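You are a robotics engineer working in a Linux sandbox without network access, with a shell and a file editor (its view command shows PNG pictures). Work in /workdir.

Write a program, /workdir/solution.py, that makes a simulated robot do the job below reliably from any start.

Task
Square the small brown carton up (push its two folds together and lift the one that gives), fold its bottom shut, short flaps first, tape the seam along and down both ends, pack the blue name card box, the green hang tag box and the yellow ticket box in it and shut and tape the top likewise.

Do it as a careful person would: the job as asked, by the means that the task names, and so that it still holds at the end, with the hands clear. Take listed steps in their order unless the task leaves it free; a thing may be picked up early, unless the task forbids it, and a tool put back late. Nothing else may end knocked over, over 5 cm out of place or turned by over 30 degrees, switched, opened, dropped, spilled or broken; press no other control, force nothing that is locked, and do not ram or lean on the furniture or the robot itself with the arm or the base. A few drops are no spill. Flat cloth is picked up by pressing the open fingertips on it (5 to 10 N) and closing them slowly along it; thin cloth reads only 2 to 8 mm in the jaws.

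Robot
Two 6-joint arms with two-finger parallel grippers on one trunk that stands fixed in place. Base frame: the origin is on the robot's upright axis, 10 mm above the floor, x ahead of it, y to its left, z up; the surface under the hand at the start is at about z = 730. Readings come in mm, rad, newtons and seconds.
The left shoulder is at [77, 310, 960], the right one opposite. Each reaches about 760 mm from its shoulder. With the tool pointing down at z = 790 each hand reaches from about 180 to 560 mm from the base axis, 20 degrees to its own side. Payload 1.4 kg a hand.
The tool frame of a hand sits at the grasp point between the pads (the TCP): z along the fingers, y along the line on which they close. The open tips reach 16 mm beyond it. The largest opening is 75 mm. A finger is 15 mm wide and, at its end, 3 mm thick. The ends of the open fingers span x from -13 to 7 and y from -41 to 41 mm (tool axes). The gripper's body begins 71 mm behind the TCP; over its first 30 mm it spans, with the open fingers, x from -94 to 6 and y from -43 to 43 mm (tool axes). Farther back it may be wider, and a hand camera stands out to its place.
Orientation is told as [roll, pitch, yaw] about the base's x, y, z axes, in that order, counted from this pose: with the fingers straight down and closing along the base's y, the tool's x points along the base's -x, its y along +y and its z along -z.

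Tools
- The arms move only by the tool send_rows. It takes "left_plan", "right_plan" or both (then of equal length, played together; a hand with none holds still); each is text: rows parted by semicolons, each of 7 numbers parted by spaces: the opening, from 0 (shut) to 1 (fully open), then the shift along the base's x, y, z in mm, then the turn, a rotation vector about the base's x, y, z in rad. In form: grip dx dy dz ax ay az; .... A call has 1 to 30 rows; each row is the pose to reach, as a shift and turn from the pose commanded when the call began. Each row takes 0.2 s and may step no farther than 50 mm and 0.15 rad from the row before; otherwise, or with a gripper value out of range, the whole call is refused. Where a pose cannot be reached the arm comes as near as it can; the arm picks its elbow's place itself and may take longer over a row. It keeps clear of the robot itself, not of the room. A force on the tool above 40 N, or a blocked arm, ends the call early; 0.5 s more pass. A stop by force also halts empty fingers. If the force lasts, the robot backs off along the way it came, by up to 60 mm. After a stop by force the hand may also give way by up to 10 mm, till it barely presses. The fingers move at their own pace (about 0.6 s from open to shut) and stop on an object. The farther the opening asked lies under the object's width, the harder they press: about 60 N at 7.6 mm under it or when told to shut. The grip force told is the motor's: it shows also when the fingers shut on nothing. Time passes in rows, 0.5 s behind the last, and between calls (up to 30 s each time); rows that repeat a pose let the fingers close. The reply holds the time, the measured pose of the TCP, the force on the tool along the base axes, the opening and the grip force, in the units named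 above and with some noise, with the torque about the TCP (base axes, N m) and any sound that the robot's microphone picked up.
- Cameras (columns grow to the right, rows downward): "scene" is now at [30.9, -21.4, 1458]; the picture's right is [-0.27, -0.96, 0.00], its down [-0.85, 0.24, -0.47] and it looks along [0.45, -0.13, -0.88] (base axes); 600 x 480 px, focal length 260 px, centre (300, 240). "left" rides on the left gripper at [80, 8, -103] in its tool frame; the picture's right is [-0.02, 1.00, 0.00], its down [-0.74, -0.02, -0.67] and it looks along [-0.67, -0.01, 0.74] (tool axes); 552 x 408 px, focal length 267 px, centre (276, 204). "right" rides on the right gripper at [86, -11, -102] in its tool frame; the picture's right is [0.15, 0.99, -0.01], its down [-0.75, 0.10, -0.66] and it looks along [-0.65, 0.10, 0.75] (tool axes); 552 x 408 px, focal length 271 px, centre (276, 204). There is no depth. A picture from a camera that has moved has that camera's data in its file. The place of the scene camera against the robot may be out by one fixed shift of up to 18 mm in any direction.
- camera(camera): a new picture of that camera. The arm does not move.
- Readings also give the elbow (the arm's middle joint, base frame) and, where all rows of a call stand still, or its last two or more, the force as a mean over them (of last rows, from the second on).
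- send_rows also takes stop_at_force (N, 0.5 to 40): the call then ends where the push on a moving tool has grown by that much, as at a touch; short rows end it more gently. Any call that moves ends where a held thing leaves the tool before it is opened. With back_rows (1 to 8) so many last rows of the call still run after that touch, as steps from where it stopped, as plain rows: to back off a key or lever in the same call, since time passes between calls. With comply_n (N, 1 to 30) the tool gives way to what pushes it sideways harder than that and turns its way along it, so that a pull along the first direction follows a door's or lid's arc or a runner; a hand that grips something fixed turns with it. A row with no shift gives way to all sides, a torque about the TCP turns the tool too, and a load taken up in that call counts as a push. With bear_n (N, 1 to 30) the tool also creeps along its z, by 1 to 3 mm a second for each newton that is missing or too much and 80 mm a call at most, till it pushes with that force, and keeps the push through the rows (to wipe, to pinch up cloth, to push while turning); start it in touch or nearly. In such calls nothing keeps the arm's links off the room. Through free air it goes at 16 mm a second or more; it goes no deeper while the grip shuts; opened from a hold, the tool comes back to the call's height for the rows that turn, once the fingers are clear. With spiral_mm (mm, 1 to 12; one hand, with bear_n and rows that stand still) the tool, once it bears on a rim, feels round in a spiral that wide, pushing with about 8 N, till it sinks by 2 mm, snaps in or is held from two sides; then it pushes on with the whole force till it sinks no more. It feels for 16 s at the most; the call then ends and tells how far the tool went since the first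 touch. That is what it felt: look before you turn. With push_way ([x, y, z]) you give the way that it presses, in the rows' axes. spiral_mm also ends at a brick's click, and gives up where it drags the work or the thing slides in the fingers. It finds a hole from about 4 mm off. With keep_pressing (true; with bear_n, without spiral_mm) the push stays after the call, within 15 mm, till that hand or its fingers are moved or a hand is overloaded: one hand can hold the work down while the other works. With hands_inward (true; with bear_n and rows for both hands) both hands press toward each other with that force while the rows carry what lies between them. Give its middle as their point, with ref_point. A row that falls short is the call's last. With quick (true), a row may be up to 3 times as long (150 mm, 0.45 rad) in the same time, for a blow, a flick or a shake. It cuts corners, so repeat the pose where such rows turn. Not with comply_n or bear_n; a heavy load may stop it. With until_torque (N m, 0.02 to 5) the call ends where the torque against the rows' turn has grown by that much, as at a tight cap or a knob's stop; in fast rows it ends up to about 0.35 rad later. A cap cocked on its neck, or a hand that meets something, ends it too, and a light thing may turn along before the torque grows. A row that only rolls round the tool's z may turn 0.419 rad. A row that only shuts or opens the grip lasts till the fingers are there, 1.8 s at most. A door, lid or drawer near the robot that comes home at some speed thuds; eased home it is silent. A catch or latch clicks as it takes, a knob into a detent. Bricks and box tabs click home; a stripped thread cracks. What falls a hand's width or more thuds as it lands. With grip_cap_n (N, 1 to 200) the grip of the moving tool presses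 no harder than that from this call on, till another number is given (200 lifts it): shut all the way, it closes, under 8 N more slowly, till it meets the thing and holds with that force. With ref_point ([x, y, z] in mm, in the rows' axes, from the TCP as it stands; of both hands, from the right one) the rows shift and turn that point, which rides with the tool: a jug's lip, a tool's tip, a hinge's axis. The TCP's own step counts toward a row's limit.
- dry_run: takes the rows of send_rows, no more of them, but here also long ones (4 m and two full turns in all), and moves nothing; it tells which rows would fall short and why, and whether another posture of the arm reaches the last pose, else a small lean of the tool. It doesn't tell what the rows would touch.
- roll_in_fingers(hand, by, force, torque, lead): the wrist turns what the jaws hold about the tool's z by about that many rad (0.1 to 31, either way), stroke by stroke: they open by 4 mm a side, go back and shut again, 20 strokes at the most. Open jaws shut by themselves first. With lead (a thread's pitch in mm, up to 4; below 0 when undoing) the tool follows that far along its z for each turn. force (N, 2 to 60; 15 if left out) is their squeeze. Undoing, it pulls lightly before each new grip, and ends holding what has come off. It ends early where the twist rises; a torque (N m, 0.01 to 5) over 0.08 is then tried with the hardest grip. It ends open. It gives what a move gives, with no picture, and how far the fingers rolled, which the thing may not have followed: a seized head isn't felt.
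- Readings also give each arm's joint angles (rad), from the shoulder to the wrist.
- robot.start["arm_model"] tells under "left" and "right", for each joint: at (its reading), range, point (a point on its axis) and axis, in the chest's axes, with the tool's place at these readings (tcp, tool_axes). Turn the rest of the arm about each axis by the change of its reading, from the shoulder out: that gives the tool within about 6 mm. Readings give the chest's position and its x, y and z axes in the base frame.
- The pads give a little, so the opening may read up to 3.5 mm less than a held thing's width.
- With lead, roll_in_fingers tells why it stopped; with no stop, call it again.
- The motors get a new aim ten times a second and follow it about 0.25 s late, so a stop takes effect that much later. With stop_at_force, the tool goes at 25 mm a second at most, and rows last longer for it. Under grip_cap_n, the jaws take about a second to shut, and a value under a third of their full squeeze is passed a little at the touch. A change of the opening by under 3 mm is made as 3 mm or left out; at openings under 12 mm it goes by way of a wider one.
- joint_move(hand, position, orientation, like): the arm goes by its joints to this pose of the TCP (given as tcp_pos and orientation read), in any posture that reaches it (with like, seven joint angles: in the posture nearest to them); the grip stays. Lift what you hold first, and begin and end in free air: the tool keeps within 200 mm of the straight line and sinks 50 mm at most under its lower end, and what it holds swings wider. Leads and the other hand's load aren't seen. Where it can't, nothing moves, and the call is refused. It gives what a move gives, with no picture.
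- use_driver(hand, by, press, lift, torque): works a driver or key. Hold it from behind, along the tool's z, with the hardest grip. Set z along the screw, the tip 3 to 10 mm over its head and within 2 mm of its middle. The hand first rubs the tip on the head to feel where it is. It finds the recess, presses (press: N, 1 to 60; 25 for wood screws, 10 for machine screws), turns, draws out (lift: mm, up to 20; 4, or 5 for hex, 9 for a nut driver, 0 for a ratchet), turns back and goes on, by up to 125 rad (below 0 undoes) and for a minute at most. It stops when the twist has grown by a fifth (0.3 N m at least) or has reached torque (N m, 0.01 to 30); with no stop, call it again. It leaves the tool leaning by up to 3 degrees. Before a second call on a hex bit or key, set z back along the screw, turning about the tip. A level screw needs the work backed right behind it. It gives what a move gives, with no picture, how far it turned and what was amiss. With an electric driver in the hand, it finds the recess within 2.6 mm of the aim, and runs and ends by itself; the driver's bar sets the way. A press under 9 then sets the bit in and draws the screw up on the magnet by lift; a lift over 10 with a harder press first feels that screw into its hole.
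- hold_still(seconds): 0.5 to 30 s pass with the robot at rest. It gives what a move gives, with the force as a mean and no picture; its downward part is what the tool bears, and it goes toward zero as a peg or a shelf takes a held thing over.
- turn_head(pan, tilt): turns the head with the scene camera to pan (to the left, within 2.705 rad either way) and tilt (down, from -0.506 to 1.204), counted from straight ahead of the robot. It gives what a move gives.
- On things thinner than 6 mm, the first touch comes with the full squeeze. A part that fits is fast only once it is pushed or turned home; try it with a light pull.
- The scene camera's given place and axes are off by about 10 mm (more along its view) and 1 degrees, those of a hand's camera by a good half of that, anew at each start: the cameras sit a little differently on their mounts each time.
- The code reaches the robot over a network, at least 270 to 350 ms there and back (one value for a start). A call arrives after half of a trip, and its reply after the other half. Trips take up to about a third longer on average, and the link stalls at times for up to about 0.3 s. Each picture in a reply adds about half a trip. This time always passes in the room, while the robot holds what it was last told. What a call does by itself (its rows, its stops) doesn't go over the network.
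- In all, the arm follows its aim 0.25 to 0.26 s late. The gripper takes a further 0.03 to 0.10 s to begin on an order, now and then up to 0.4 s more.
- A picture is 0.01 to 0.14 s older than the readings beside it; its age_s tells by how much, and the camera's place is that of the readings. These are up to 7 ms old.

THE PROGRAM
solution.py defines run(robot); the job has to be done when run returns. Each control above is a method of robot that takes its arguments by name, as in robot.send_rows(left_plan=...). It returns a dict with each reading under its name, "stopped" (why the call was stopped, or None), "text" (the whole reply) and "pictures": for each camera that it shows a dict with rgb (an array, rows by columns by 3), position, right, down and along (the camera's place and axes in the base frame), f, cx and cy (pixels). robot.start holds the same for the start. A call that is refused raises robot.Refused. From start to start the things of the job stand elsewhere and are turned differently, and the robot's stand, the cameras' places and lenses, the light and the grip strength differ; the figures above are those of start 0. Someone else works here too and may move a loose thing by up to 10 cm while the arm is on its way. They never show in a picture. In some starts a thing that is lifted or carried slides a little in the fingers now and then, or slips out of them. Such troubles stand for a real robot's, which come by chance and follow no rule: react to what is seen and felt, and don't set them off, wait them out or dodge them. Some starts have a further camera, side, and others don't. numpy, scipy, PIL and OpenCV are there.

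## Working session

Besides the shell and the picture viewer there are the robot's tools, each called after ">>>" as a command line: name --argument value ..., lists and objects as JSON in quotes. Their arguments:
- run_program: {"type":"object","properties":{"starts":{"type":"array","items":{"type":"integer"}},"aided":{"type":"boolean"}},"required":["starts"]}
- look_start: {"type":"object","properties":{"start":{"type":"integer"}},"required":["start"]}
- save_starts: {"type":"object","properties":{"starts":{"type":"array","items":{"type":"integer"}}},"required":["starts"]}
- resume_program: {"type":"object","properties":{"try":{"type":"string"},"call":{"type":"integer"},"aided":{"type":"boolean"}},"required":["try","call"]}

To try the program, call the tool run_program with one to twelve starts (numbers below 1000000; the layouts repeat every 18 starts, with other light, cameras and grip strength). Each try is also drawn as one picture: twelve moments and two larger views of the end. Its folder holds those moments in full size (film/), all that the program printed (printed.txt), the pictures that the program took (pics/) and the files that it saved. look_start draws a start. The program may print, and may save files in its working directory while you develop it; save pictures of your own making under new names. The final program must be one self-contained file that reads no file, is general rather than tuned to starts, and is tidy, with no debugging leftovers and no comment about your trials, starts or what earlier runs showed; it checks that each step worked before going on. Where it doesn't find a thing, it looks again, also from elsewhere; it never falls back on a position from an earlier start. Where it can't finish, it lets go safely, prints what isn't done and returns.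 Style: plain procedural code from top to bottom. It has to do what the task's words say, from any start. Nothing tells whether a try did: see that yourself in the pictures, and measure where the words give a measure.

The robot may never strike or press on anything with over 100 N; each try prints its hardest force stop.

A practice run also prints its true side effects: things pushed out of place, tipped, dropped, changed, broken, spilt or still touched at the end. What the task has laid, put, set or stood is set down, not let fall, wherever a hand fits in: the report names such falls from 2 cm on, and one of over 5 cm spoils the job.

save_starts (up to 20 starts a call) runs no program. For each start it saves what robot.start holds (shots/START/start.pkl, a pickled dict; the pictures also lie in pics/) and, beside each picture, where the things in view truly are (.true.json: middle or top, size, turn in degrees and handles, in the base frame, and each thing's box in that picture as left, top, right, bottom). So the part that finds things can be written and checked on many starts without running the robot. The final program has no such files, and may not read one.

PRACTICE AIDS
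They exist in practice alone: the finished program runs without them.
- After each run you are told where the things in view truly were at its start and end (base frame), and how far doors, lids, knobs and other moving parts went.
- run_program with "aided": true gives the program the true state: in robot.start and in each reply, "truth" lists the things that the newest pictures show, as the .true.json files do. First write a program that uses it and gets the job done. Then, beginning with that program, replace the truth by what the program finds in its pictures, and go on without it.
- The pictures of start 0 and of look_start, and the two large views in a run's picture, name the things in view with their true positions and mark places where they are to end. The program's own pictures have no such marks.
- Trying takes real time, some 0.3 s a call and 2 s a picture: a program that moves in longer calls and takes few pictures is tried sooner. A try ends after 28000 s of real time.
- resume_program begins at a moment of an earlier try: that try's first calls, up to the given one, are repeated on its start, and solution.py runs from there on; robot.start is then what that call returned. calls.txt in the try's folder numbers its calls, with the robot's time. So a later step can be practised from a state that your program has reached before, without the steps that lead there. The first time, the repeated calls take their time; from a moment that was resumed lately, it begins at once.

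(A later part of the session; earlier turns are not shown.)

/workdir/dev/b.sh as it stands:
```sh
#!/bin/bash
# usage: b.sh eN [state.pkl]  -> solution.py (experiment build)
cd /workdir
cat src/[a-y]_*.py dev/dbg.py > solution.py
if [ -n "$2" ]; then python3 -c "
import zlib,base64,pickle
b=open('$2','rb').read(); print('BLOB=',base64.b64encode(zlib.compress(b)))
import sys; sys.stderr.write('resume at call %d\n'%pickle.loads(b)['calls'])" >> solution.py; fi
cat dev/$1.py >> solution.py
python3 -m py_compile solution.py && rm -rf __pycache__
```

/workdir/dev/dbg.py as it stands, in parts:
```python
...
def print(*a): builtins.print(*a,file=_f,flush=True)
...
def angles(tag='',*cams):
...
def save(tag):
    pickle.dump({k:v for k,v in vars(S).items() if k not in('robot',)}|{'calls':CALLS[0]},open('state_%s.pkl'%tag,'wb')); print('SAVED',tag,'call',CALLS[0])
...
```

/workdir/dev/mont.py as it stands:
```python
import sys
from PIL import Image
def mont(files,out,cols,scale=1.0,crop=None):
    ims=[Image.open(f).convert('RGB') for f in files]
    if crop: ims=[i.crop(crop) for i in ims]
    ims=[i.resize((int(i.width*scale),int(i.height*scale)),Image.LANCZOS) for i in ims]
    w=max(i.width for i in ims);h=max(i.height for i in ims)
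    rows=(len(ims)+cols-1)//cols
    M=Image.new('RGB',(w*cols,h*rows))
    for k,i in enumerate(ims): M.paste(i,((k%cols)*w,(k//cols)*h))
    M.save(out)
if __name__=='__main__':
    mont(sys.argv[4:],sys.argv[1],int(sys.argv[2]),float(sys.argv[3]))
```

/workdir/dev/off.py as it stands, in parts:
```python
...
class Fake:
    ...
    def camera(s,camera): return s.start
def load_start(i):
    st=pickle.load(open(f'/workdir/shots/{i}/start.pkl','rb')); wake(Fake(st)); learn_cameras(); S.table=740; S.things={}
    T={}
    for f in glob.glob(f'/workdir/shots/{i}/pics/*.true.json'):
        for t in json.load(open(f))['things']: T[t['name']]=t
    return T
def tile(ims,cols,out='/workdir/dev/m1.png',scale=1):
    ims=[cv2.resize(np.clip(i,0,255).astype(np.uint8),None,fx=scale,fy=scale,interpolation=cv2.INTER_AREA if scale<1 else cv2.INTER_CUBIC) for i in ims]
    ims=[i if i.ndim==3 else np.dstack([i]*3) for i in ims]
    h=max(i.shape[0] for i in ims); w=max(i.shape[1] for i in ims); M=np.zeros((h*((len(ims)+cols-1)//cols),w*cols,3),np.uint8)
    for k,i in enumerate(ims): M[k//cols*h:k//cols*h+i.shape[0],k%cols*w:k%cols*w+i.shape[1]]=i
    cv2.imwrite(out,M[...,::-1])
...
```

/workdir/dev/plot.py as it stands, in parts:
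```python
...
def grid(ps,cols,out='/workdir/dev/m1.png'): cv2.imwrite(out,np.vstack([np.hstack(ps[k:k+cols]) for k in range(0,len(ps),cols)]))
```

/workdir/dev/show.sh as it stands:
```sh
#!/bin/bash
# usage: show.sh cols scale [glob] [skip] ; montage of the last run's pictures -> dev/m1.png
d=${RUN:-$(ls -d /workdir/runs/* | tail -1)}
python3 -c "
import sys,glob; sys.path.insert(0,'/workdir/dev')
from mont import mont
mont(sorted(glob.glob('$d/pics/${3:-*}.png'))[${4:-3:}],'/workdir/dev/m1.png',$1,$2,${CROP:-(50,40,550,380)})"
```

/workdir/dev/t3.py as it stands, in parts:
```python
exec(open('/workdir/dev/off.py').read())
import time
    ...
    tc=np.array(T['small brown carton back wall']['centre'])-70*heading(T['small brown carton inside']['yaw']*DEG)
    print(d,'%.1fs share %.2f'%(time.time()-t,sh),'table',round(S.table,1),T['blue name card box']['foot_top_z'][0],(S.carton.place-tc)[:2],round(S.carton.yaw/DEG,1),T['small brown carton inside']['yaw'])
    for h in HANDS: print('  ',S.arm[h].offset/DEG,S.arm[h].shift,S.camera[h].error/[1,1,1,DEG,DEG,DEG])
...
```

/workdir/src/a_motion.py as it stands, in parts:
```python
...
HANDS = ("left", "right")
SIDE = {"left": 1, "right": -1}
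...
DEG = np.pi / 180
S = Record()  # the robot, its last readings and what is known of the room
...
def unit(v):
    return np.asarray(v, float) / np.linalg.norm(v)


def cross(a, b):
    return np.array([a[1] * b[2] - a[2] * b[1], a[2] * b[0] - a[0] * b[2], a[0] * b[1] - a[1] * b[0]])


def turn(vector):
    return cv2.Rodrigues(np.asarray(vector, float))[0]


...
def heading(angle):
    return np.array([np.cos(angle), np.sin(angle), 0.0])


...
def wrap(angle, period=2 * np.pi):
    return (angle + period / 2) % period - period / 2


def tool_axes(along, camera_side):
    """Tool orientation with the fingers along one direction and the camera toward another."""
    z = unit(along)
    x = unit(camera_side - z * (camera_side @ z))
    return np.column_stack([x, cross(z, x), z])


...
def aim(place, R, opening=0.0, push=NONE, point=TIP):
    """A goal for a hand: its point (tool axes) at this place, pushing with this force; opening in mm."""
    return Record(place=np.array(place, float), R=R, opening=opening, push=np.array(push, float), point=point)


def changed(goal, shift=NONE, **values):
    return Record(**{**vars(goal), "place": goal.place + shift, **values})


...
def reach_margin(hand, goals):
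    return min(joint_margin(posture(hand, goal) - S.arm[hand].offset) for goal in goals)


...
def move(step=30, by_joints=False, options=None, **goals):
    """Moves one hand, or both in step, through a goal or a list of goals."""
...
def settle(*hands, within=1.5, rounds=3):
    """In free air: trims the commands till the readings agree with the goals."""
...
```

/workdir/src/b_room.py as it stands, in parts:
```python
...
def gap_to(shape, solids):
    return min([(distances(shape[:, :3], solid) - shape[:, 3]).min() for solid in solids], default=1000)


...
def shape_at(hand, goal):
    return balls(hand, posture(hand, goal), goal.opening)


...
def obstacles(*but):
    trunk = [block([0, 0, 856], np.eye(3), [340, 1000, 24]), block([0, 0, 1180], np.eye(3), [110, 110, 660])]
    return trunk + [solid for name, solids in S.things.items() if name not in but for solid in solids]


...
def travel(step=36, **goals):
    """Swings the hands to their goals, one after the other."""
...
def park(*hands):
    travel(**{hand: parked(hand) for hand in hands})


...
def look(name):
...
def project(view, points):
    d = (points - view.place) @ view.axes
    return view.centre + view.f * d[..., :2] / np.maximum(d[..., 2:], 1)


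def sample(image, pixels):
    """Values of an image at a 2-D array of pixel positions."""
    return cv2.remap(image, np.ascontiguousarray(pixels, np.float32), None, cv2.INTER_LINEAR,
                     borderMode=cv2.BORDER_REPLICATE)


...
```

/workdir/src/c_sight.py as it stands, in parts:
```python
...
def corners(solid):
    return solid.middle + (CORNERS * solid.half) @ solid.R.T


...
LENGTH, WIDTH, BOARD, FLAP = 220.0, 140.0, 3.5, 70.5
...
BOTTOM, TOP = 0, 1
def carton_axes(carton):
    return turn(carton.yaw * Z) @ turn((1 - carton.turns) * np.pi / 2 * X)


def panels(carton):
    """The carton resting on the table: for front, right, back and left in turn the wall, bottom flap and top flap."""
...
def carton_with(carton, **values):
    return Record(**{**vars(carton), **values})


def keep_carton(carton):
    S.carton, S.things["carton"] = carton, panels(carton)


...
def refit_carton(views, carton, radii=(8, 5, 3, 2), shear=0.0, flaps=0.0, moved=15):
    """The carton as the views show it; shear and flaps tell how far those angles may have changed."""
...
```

```bash
cd /workdir && cat >> src/b_room.py <<'E'


def ease(hand, goals, solids):
    """How freely the arm passes through these goals: the less of its joints' margin (degrees) and its room (mm)."""
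    worst = reach_margin(hand, goals) / DEG
    for goal in goals if worst > 0 else ():
        shape = shape_at(hand, goal)
        worst = min(worst, gap_to(shape[:-8], solids), (shape[6:, 2] - shape[6:, 3]).min() - S.table)
    return worst


def easiest(hand, plans, *touched):
    """The plan, a list of goals, that the arm follows most freely."""
    solids = obstacles(*touched)
    return max(plans, key=lambda goals: ease(hand, goals, solids))
E
cat >> dev/dbg.py <<'E'
_easiest=easiest
def easiest(hand,plans,*t):
    plans=list(plans); p=_easiest(hand,plans,*t); print('   easiest',hand,[i for i,x in enumerate(plans) if x is p],'of',len(plans),'%.0f'%ease(hand,p,obstacles(*t))); return p
def see(tag,**k):
    v=look('scene'); c,sh=refit_carton([v],S.carton,**k); keep_carton(c)
    print('SEE',tag,c.place[:2].round(),'yaw %.1f shear %.1f'%(c.yaw/DEG,c.shear/DEG),(c.flaps/DEG).round().tolist(),'share %.2f'%sh); angles(tag)
    im=v.rgb.astype(np.uint8); im=cv2.resize(im,None,fx=2,fy=2,interpolation=cv2.INTER_CUBIC)
    for s in panels(c):
        for p in project(v,corners(s)): cv2.circle(im,tuple(np.round(p*2+.5).astype(int)),1,(255,0,0),-1)
    x,y=(2*project(v,c.place+(S.table+100)*Z)).astype(int)
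    cv2.imwrite('see_%03d_%s.png'%(CALLS[0],tag),im[max(0,y-170):y+170,max(0,x-220):x+220,::-1]); return c
def lean(s,t,u): return tool_axes(s*u*np.sin(t*DEG)-Z*np.cos(t*DEG),-cross(Z,u))
E
cat > dev/e9.py <<'E'
def carry(place,yaw,turns):
    c=S.carton
    def pose(part):
        k=carton_with(c,yaw=c.yaw+part*wrap(yaw-c.yaw),turns=c.turns+part*(turns-c.turns)); R=carton_axes(k)
        return c.place+part*(place-c.place)+(S.table+np.abs(R[2])@[0,73.5,116]+(8 if 0<part<1 else 0))*Z,R
    poses=[pose(p) for p in np.r_[0,np.linspace(0.001,0.999,7),1]]
    u=heading(c.yaw); plans={}
    off=12*unit(Z-cross(Z,u))
    for h in HANDS:
        s=SIDE[h]; P=[]
        for tau in (20,30,40,50):
            for p0 in (0,10,20,30,40):
                d=turn(-p0*DEG*u)@cross(Z,u); R=tool_axes(s*u*np.cos(tau*DEG)+d*np.sin(tau*DEG),-d)
                P.append([aim(p+A@poses[0][1].T@(off-s*113.5*u),A@poses[0][1].T@R,60,point=np.array([3,0,16])) for p,A in poses])
        plans[h]=easiest(h,P,'carton')
    travel(**{h:changed(plans[h][0],-SIDE[h]*30*u) for h in HANDS}); settle(*HANDS,within=3)
    move(step=8,**{h:plans[h][0] for h in HANDS})
    hold={h:[changed(g,push=SIDE[h]*8*A[:,0]) for g,(p,A) in zip(plans[h],poses)] for h in HANDS}
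    move(step=8,**{h:hold[h][0] for h in HANDS}); angles('held','scene')
    move(step=15,**{h:hold[h][1:5] for h in HANDS}); angles('half','scene')
    move(step=15,**{h:hold[h][5:8] for h in HANDS}); angles('turned')
    move(step=4,**{h:changed(hold[h][-1],-4*Z) for h in HANDS}); angles('down')
    u=heading(yaw)
    move(step=8,**{h:[changed(plans[h][-1],-4*Z),changed(plans[h][-1],-SIDE[h]*30*u)] for h in HANDS}); angles('let go')
    keep_carton(carton_with(c,place=place,yaw=yaw,turns=turns)); park(*HANDS)
def flap_point(c,end,k,angle,r,along=0):
    f=c.flaps.copy(); f[end,k]=angle*DEG; s=panels(carton_with(c,flaps=f))[3*k+1+end]
    n=s.R[:,1]*(1 if end==BOTTOM else -1)
    return s.middle+(r-FLAP/2)*s.R[:,2]-n*BOARD/2+along*s.R[:,0],n
def main(robot):
    S.carton.shear=86*DEG; S.carton.place=S.carton.place-70*heading(S.carton.yaw); keep_carton(S.carton)
    park(*HANDS); see('sq',radii=(14,8,5,3,2),shear=0.2)
    carry(np.array([420,-100,0.]),-102*DEG,1); c=see('up',radii=(14,8,5,3,2),shear=0.1); save('up')
    u=heading(c.yaw)
    def sf(h,a,f=3):
        p,n=flap_point(c,BOTTOM,3 if h=='left' else 1,a,48)
        return aim(p-3*n,lean(SIDE[h],np.interp(a,[0,90],[45,15]),u),push=f*n,point=np.array([-3,0,13]))
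    travel(**{h:changed(sf(h,0,0),-SIDE[h]*20*u) for h in HANDS}); settle(*HANDS,within=3)
    move(step=6,**{h:sf(h,0,0) for h in HANDS})
    for a in (30,60,95): move(step=6,**{h:[sf(h,b,min(3,b/15)) for b in (a-15,a)] for h in HANDS}); angles('short%d'%a,'scene')
    save('short')
E
dev/b.sh e9 runs/019_start4/state_sq.pkl
```

```text
resume at call 82
```

>>> resume_program --try "019_start4" --call 82 --aided true

```text
start 4: the program ran to its end; ended at 256 s after 28 calls; force stops 0; side effects: none; picture: runs/020_start4/film.png
truly, at the start (base frame, mm): small brown carton middle [332.0, -135.0, 739.0], turned -93.0 degrees; blue name card box middle [216.0, 116.0, 753.0], turned -56.0 degrees; small brown carton inside top [293.0, -133.0, 810.0], turned -93.0 degrees; green hang tag box middle [467.0, 128.0, 753.0], turned -155.0 degrees; yellow ticket box middle [349.0, 198.0, 753.0], turned 151.0 degrees; small brown carton left wall middle [334.0, -95.0, 745.0], turned to 2.0 degrees (shut 90.0, open 0.0); small brown carton left bottom flap middle [257.0, -91.0, 745.0], turned to 0.0 degrees (shut 90.0, open 0.0); small brown carton front bottom flap middle [251.0, -131.0, 739.0], turned to 0.0 degrees (shut 90.0, open 0.0); small brown carton left top flap middle [412.0, -100.0, 745.0], turned to 0.0 degrees (shut 90.0, open 0.0); small brown carton front top flap middle [413.0, -140.0, 739.0], turned to 0.0 degrees (shut 90.0, open 0.0); small brown carton back wall middle [324.0, -275.0, 747.0], turned to 178.0 degrees (shut 90.0, open 0.0); small brown carton back bottom flap middle [243.0, -270.0, 747.0], turned to 0.0 degrees (shut 90.0, open 0.0); small brown carton back top flap middle [405.0, -280.0, 747.0], turned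 to 0.0 degrees (shut 90.0, open 0.0); leaflet middle [698.0, -227.0, 870.0], turned -92.0 degrees
truly, at the end (base frame, mm): small brown carton middle [399.0, 26.0, 739.0], turned -81.0 degrees; blue name card box middle [216.0, 116.0, 753.0], turned -57.0 degrees; small brown carton inside top [360.0, 20.0, 810.0], turned -81.0 degrees; green hang tag box middle [457.0, 179.0, 753.0], turned -175.0 degrees; yellow ticket box middle [347.0, 200.0, 753.0], turned 153.0 degrees; small brown carton back wall middle [412.0, -59.0, 853.0], turned to 127.7 degrees (shut 90.0, open 0.0); small brown carton back top flap middle [492.0, -47.0, 853.0], turned to 0.7 degrees (shut 90.0, open 0.0); small brown carton right wall middle [423.0, -127.0, 795.0], turned to 52.3 degrees (shut 90.0, open 0.0); small brown carton back bottom flap middle [332.0, -71.0, 854.0], turned to -1.0 degrees (shut 90.0, open 0.0); small brown carton right bottom flap middle [346.0, -138.0, 795.0], turned to 1.1 degrees (shut 90.0, open 0.0); small brown carton left wall middle [389.0, 94.0, 797.0], turned to 52.3 degrees (shut 90.0, open 0.0); small brown carton left top flap middle [465.0, 106.0, 797.0], turned to -0.7 degrees (shut 90.0, open 0.0); small brown carton left bottom flap middle [312.0, 82.0, 797.0], turned to 0.0 degrees (shut 90.0, open 0.0); small brown carton front top flap middle [479.0, 38.0, 739.0], turned to 1.2 degrees (shut 90.0, open 0.0); small brown carton front bottom flap middle [319.0, 13.0, 739.0], turned to 0.2 degrees (shut 90.0, open 0.0); leaflet middle [698.0, -227.0, 870.0], turned -92.0 degrees
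truly, parts that move: small brown carton left wall turns from 90 (shut) to 0 (open) degrees: 2 at the start, 2 to 135 on the way, 52.3 at the end; small brown carton left bottom flap turns from 90 (shut) to 0 (open) degrees: 0 at the start, 0 to 0 on the way, 0 at the end; small brown carton front bottom flap turns from 90 (shut) to 0 (open) degrees: 0 at the start, 0 to 0.2 on the way, 0.2 at the end; small brown carton left top flap turns from 90 (shut) to 0 (open) degrees: 0 at the start, -1.5 to 0 on the way, -0.7 at the end; small brown carton front top flap turns from 90 (shut) to 0 (open) degrees: 0 at the start, 0 to 4.1 on the way, 1.2 at the end; small brown carton back wall turns from 90 (shut) to 0 (open) degrees: 178 at the start, 45 to 178 on the way, 127.7 at the end; small brown carton back bottom flap turns from 90 (shut) to 0 (open) degrees: 0 at the start, -1.4 to 0 on the way, -1 at the end; small brown carton back top flap turns from 90 (shut) to 0 (open) degrees: 0 at the start, 0 to 0.7 on the way, 0.7 at the end
```

```bash
cd /workdir && cat > dev/o.sh <<'E'
#!/bin/bash
cut -c1-${W:-200} $(ls -d /workdir/runs/* | tail -1)/out.txt
E
chmod +x dev/o.sh; dev/o.sh
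```

```text
   83 l [ 272.  483. 1030.] err [1.  0.8 0.1] F [ 0.  1. -0.]
   84 r [ 234. -486. 1039.] err [-0.7  0.1 -1.3] F [2. 1. 0.]
SEE sq [ 428. -137.] yaw -88.1 shear 85.4 [[0.0, 0.0, 0.0, 0.0], [0.0, 0.0, 0.0, 0.0]] share 0.59
## 85 sq 199.2 R[ 333 -542  766] y7 t0 S[ 428 -126  739] y-88 t0 bbf=0 bw=94 rbf=-0
   easiest left [13] of 20 5
   easiest right [17] of 20 17
   86 l [414.   6. 820.] err [ 7.7  0.6 12.5] F [2. 2. 4.]
   87 r [ 424. -281.  820.] err [-1.2 -0.1 -2.1] F [ 0. -0.  1.]
   88 l [414.   6. 820.] err [ 5.4  0.2 12.5] F [0. 2. 6.]
   89 l [414.   6. 820.] err [ 5.  -0.1 12.4] F [0. 3. 7.]
   90 l [414.   6. 820.] err [ 5.  -0.2 12.6] F [2. 3. 6.]
   91 l [415. -24. 820.] err [ 7.7  3.  13.4] F [-2.  6.  9.]
   91 r [ 423. -251.  820.] err [ 6.2 -8.2 -1.8] F [ 1. -4.  1.]
   92 l [415. -24. 820.] err [ 6.8  0.8 14.4] F [-3. 12.  9.]
   92 r [ 423. -251.  820.] err [ 4.7 -7.3 -3.8] F [ -0. -10.  -1.]
## 93 held 216.6 R[ 333 -542  766] y7 t0 S[ 433 -135  739] y-87 t0 bbf=0 btf=0 bw=90 fbf=0 ftf=0 lbf=0 ltf=0 lw=90 rbf=-0
   94 l [434.  -5. 892.] err [-24.4 -11.4  -1.9] F [-3.  4.  1.]
   94 r [ 414. -232.  892.] err [4.8 2.5 1.3] F [ 0. -5. -2.]
## 95 half 220.6 R[ 333 -542  766] y7 t0 S[418 -51 764] y-78 t10 bbf=-0 btf=0 bw=125 fbf=0 ftf=1 lbf=0 ltf=0 lw=55 rbf=4
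   96 l [452.   9. 871.] err [ -5.1 -21.7  10.5] F [-6. -0.  2.]
   96 r [ 405. -213.  871.] err [ 7.4 16.8 12.9] F [-4.  0.  0.]
## 96 turned 224.2 R[ 333 -542  766] y7 t0 S[398  26 791] y-86 t29 bbf=-1 btf=0 bw=142 fbf=0 ftf=4 lbf=0 ltf=-1 lw=38 rbf=4
   97 l [452.   9. 859.] err [ -6.7 -22.9  13.4] F [2. 0. 2.]
   97 r [ 405. -213.  859.] err [ 6.1 17.5 14.1] F [-0. -1.  2.]
## 97 down 225.9 R[ 333 -542  766] y7 t0 S[399  34 789] y-85 t28 bbf=-1 btf=0 bw=146 fbf=0 ftf=4 lbf=0 ltf=-2 lw=34 rbf=4
LIMIT 98 left [2.29 0.89 0.61 0.02 0.63 0.41]
   98 l [458.  39. 863.] err [ 8.2 -8.  -8.9] F [-5. -0.  1.]
   98 r [ 398. -242.  863.] err [ 0.4  1.2 -1.7] F [-1.  1. -1.]
## 98 let go 228.3 R[ 333 -542  766] y7 t0 S[399  25 739] y-81 t0 bbf=-1 btf=1 bw=142 fbf=0 ftf=1 lbf=0 ltf=-1 lw=38 rbf=1
   99 l [ 272.  483. 1030.] err [-2.3 -2.8 -1.5] F [1. 1. 0.]
   100 r [ 234. -486. 1039.] err [-0.8  2.4 -5.5] F [ 0.  1. -1.]
SEE up [415. -89.] yaw -103.1 shear 83.6 [[0.0, 0.0, 0.0, 0.0], [0.0, 0.0, 0.0, 0.0]] share 0.10
## 101 up 238.8 R[ 333 -542  766] y7 t0 S[399  26 739] y-81 t0 rbf=1
SAVED up call 101
   102 l [446.  44. 944.] err [0.9 0.7 0.2] F [ 1.  0. -1.]
   103 r [ 383. -222.  944.] err [ 0.7 -0.2  1.3] F [-1.  0. -1.]
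   104 l [442.  24. 944.] err [-2.1  2.2 -0.9] F [-1.  1. -1.]
   104 r [ 388. -202.  944.] err [-1.6 -0.1 -1.2] F [ 2. -0.  0.]
   105 l [433.   1. 940.] err [-4.1 -3.9 -3.3] F [-5.  3. -2.]
   105 r [ 396. -179.  940.] err [-0.3  2.9 -2.6] F [-2. -0.  0.]
## 106 short30 250.6 R[ 333 -542  766] y7 t0 S[399  26 739] y-81 t0 bbf=-1 btf=1 bw=128 fbf=0 ftf=1 lbf=0 ltf=-1 lw=52 rbf=1
   107 l [427. -17. 924.] err [-2.6 -2.8 -8.2] F [-3.  1. -0.]
   107 r [ 402. -161.  924.] err [ 1.7  1.4 -6.9] F [-1. -0.  0.]
## 108 short60 253.1 R[ 333 -542  766] y7 t0 S[399  26 739] y-81 t0 bbf=-1 btf=1 bw=128 fbf=0 ftf=1 lbf=0 ltf=-1 lw=52 rbf=1
   109 l [424. -26. 897.] err [ -0.7   5.6 -12.1] F [-3.  4. -1.]
   109 r [ 405. -152.  897.] err [-0.8 -3.6 -8.6] F [-2. -1.  0.]
## 110 short95 255.8 R[ 333 -542  766] y7 t0 S[399  26 739] y-81 t0 bbf=-1 btf=1 bw=128 fbf=0 ftf=1 lbf=0 ltf=-1 lw=52 rbf=1
SAVED short call 110
```

```bash
cd /workdir && ls runs/020_start4/pics runs/020_start4/film | grep png | tr '\n' ' '; CROP="(130,100,480,340)" dev/show.sh 2 2 "09*scene" 0:
```

```text
00_0s.png 01_20s.png 02_42s.png 03_67s.png 04_91s.png 05_117s.png 06_141s.png 07_166s.png 08_199s.png 09_221s.png 10_251s.png 11_256s.png 109_scene.png 118_scene.png 120_scene.png 127_scene.png 132_scene.png 134_scene.png 136_scene.png Traceback (most recent call last):
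  File "<string>", line 4, in <module>
    mont(sorted(glob.glob('/workdir/runs/020_start4/pics/09*scene.png'))[0:],'/workdir/dev/m1.png',2,2,(130,100,480,340))
    ~~~~^^^^^^^^^^^^^^^^^^^^^^^^^^^^^^^^^^^^^^^^^^^^^^^^^^^^^^^^^^^^^^^^^^^^^^^^^^^^^^^^^^^^^^^^^^^^^^^^^^^^^^^^^^^^^^^^^
  File "/workdir/dev/mont.py", line 7, in mont
    w=max(i.width for i in ims);h=max(i.height for i in ims)
ValueError: max() iterable argument is empty
```

View /workdir/dev/m1.png

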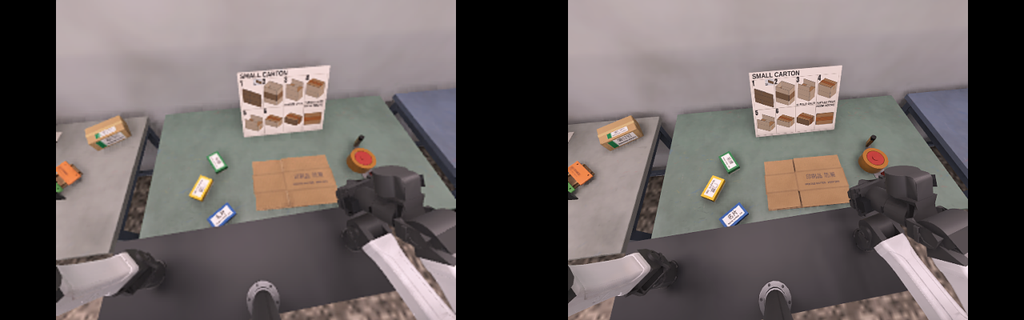

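```bash
cd /workdir && CROP="(130,100,480,340)" dev/show.sh 2 2 "*scene" 1:3
```

```text
(no output)
```

View /workdir/dev/m1.png

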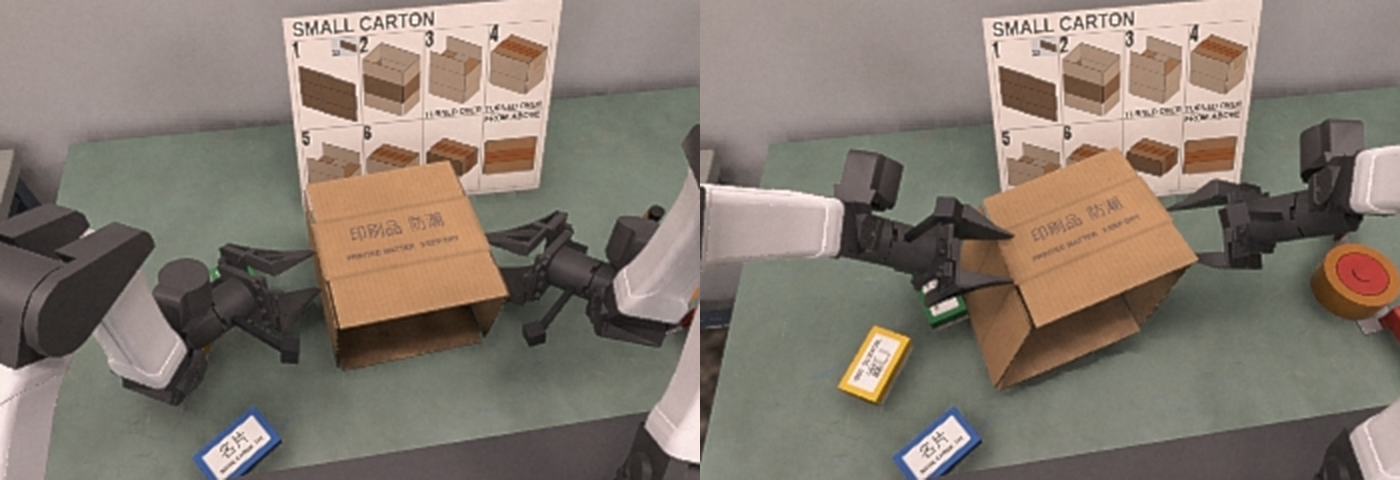

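```bash
cd /workdir && cat > /tmp/t.py <<'E'
exec(open('/workdir/dev/off.py').read())
ims=[]
for i in range(18):
    T=load_start(i); v=look('scene'); z=[t['foot_top_z'][0] for t in T.values() if 'foot_top_z' in t][0]
    xs=np.arange(1000,100,-4.); ys=np.arange(700,-900,-4.)
    P=np.stack([*np.meshgrid(xs,ys,indexing='ij'),np.full((len(xs),len(ys)),z)],-1)
    im=sample(v.rgb,project(v,P)).astype(np.uint8).copy()
    for x in range(200,1000,200):
        for y in range(-800,700,200): cv2.circle(im,(int((700-y)/4),int((1000-x)/4)),2 if (x,y)==(400,0) else 1,(255,0,0),-1)
    cv2.putText(im,str(i),(3,15),0,0.6,(255,255,0),2); ims.append(im)
    L=T['leaflet']; R=turn((L['yaw']+90)*DEG*Z)
    print(i,L['centre'][:2],L['yaw']+90,[(n[0],((np.array(t['centre'])-L['centre'])@R)[:2].round().astype(int).tolist()) for n,t in T.items() if 'box' in n or 'gun' in n or n=='small brown carton back wall'])
tile(ims,4)
E
python3 /tmp/t.py
```

```text
0 [718.0, -192.0] -12.0 [('b', [-388, 156]), ('g', [-351, 392]), ('y', [-262, 201]), ('s', [-340, -195])]Traceback (most recent call last):
  File "/tmp/t.py", line 11, in <module>
    L=T['leaflet']; R=turn((L['yaw']+90)*DEG*Z)
      ~^^^^^^^^^^^
KeyError: 'leaflet'
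```

View /workdir/dev/m1.png

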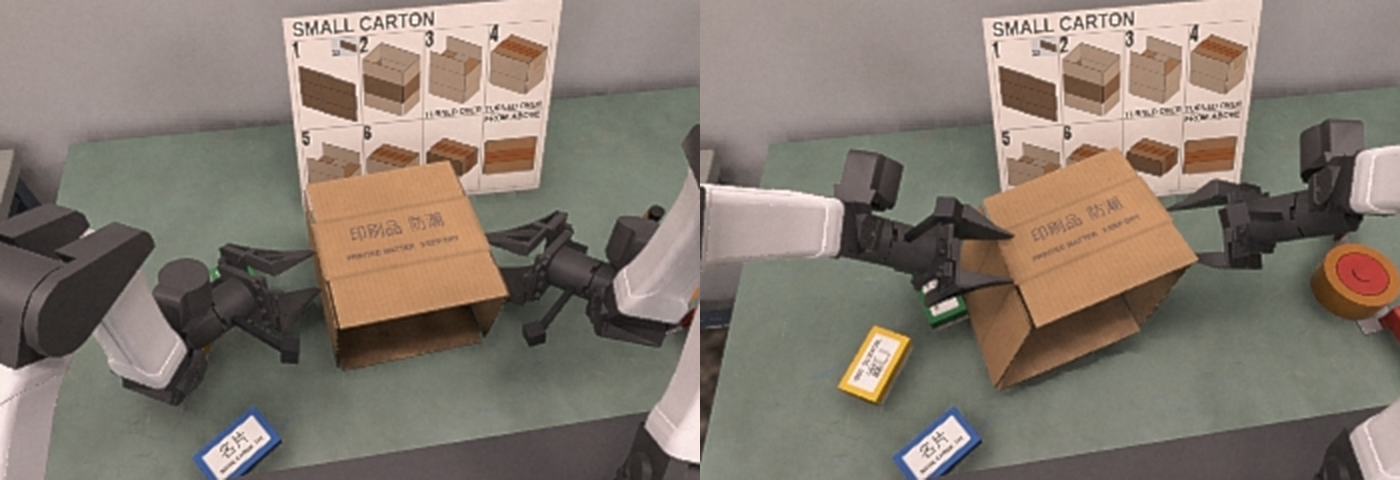

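```bash
cd /workdir && sed -i '/L=T\[/d; /print(i,L/d' /tmp/t.py && python3 /tmp/t.py && echo ok
```

```text
ok
```

View /workdir/dev/m1.png

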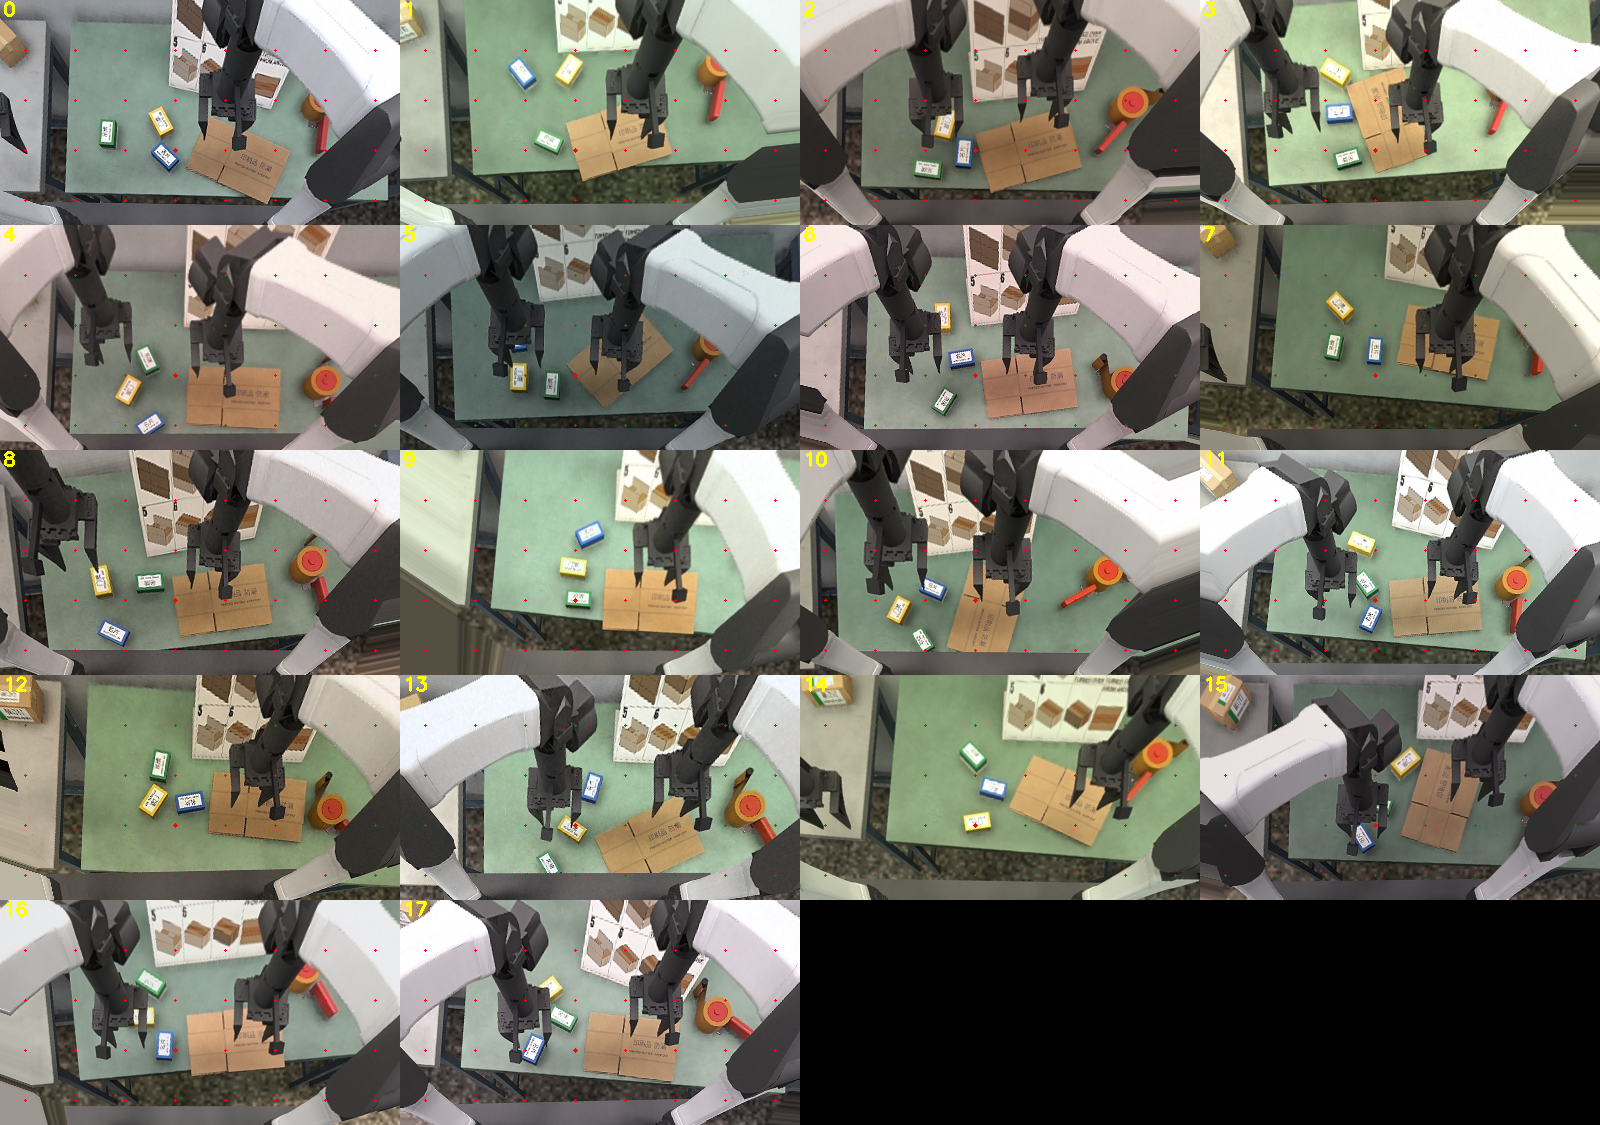

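```bash
cd /workdir && cat > /tmp/t.py <<'E'
exec(open('/workdir/dev/off.py').read())
def tips(views,hand,P):
    cam=S.camera[hand]; v=Record(place=cam.place,axes=cam.axes,f=views[0].f,centre=views[0].centre)
    light=np.median([w.rgb.max(2) for w in views],0); out=[]; ims=[]
    for s in (-1,1):
        a,b=project(v,np.array([P*[1,s,1],P*[1,s,1]+[0,2*s,-20]])); d=unit(a-b); n=np.array([-d[1],d[0]])
        t=np.arange(-30,30.1,0.25); grid=a+t[:,None,None]*d+t[None,:,None]*n
        w=sample(light,grid); lo,hi=np.percentile(w,[4,60]); lab,_=ndimage.label(w<(lo+hi)/2); k=np.bincount(lab[:8].ravel(),minlength=2)[1:].argmax()+1
        cells=np.argwhere(lab==k); end=cells[:,0].max(); across=cells[cells[:,0]>end-10,1].mean()
        out.append(grid[end,int(round(across))]); im=np.dstack([w]*3).astype(np.uint8).copy(); cv2.circle(im,(int(across),int(end)),3,(255,0,0),-1); ims.append(im)
    return v,np.array(out),ims
I=[];A=[]
for i in range(18):
    load_start(i)
    for h in HANDS:
        v,px,ims=tips([look(h)],h,np.array([-3,39,16.])); I+=ims
        r=np.c_[(px-v.centre)/v.f,[1,1]]@v.axes.T
        # two rays, points differ by 78 along y
        l=np.linalg.lstsq(np.c_[-r[0],r[1]],[0,78,0],rcond=None)[0]; A.append(v.place+(l[0]*r[0]+l[1]*r[1])/2)
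A=np.array(A); print(A.round(1).tolist()); m=np.median(A,0); g=np.abs(A-m).max(1)<13; print(m,A[g].mean(0),A[g].std(0),g.sum())
tile(I[:48],12,scale=0.45)
E
python3 /tmp/t.py
```

```text
[[-4.3, -3.1, 19.8], [3.4, 4.4, 24.4], [5.8, -3.6, 12.8], [0.5, -2.4, 15.3], [3.8, -3.8, 14.0], [5.5, -4.7, 14.4], [5.0, -0.5, 27.9], [-20.1, -5.7, 49.7], [-1.5, -5.6, 22.6], [-1.8, 3.8, 24.5], [0.1, -0.1, 18.4], [4.6, -3.7, 11.3], [-44.8, 10.9, 82.2], [12.3, -2.0, 2.3], [6.8, -2.2, 25.6], [5.7, -7.0, 15.9], [-1.7, -6.0, 22.2], [16.3, -0.2, 13.8], [3.9, 0.4, 14.0], [0.2, 2.1, 12.3], [-5.2, -0.6, 24.1], [9.0, -0.7, 12.2], [-13.3, 3.8, 34.0], [4.6, -1.2, 22.5], [-14.0, 1.7, 57.4], [7.9, -2.9, 2.1], [-0.1, -0.5, 18.5], [1.7, 4.4, 13.5], [11.0, -3.5, 13.4], [-3.1, 0.7, 25.1], [-0.9, -0.1, 22.8], [-1.9, -0.3, 19.5], [-5.5, -2.2, 19.0], [3.8, -2.3, 12.2], [2.7, 9.9, 12.1], [2.4, 3.5, 14.7]]
[ 2.03 -0.65 18.42] [ 1.88 -0.86 18.09] [4.06 3.59 5.02] 29
```

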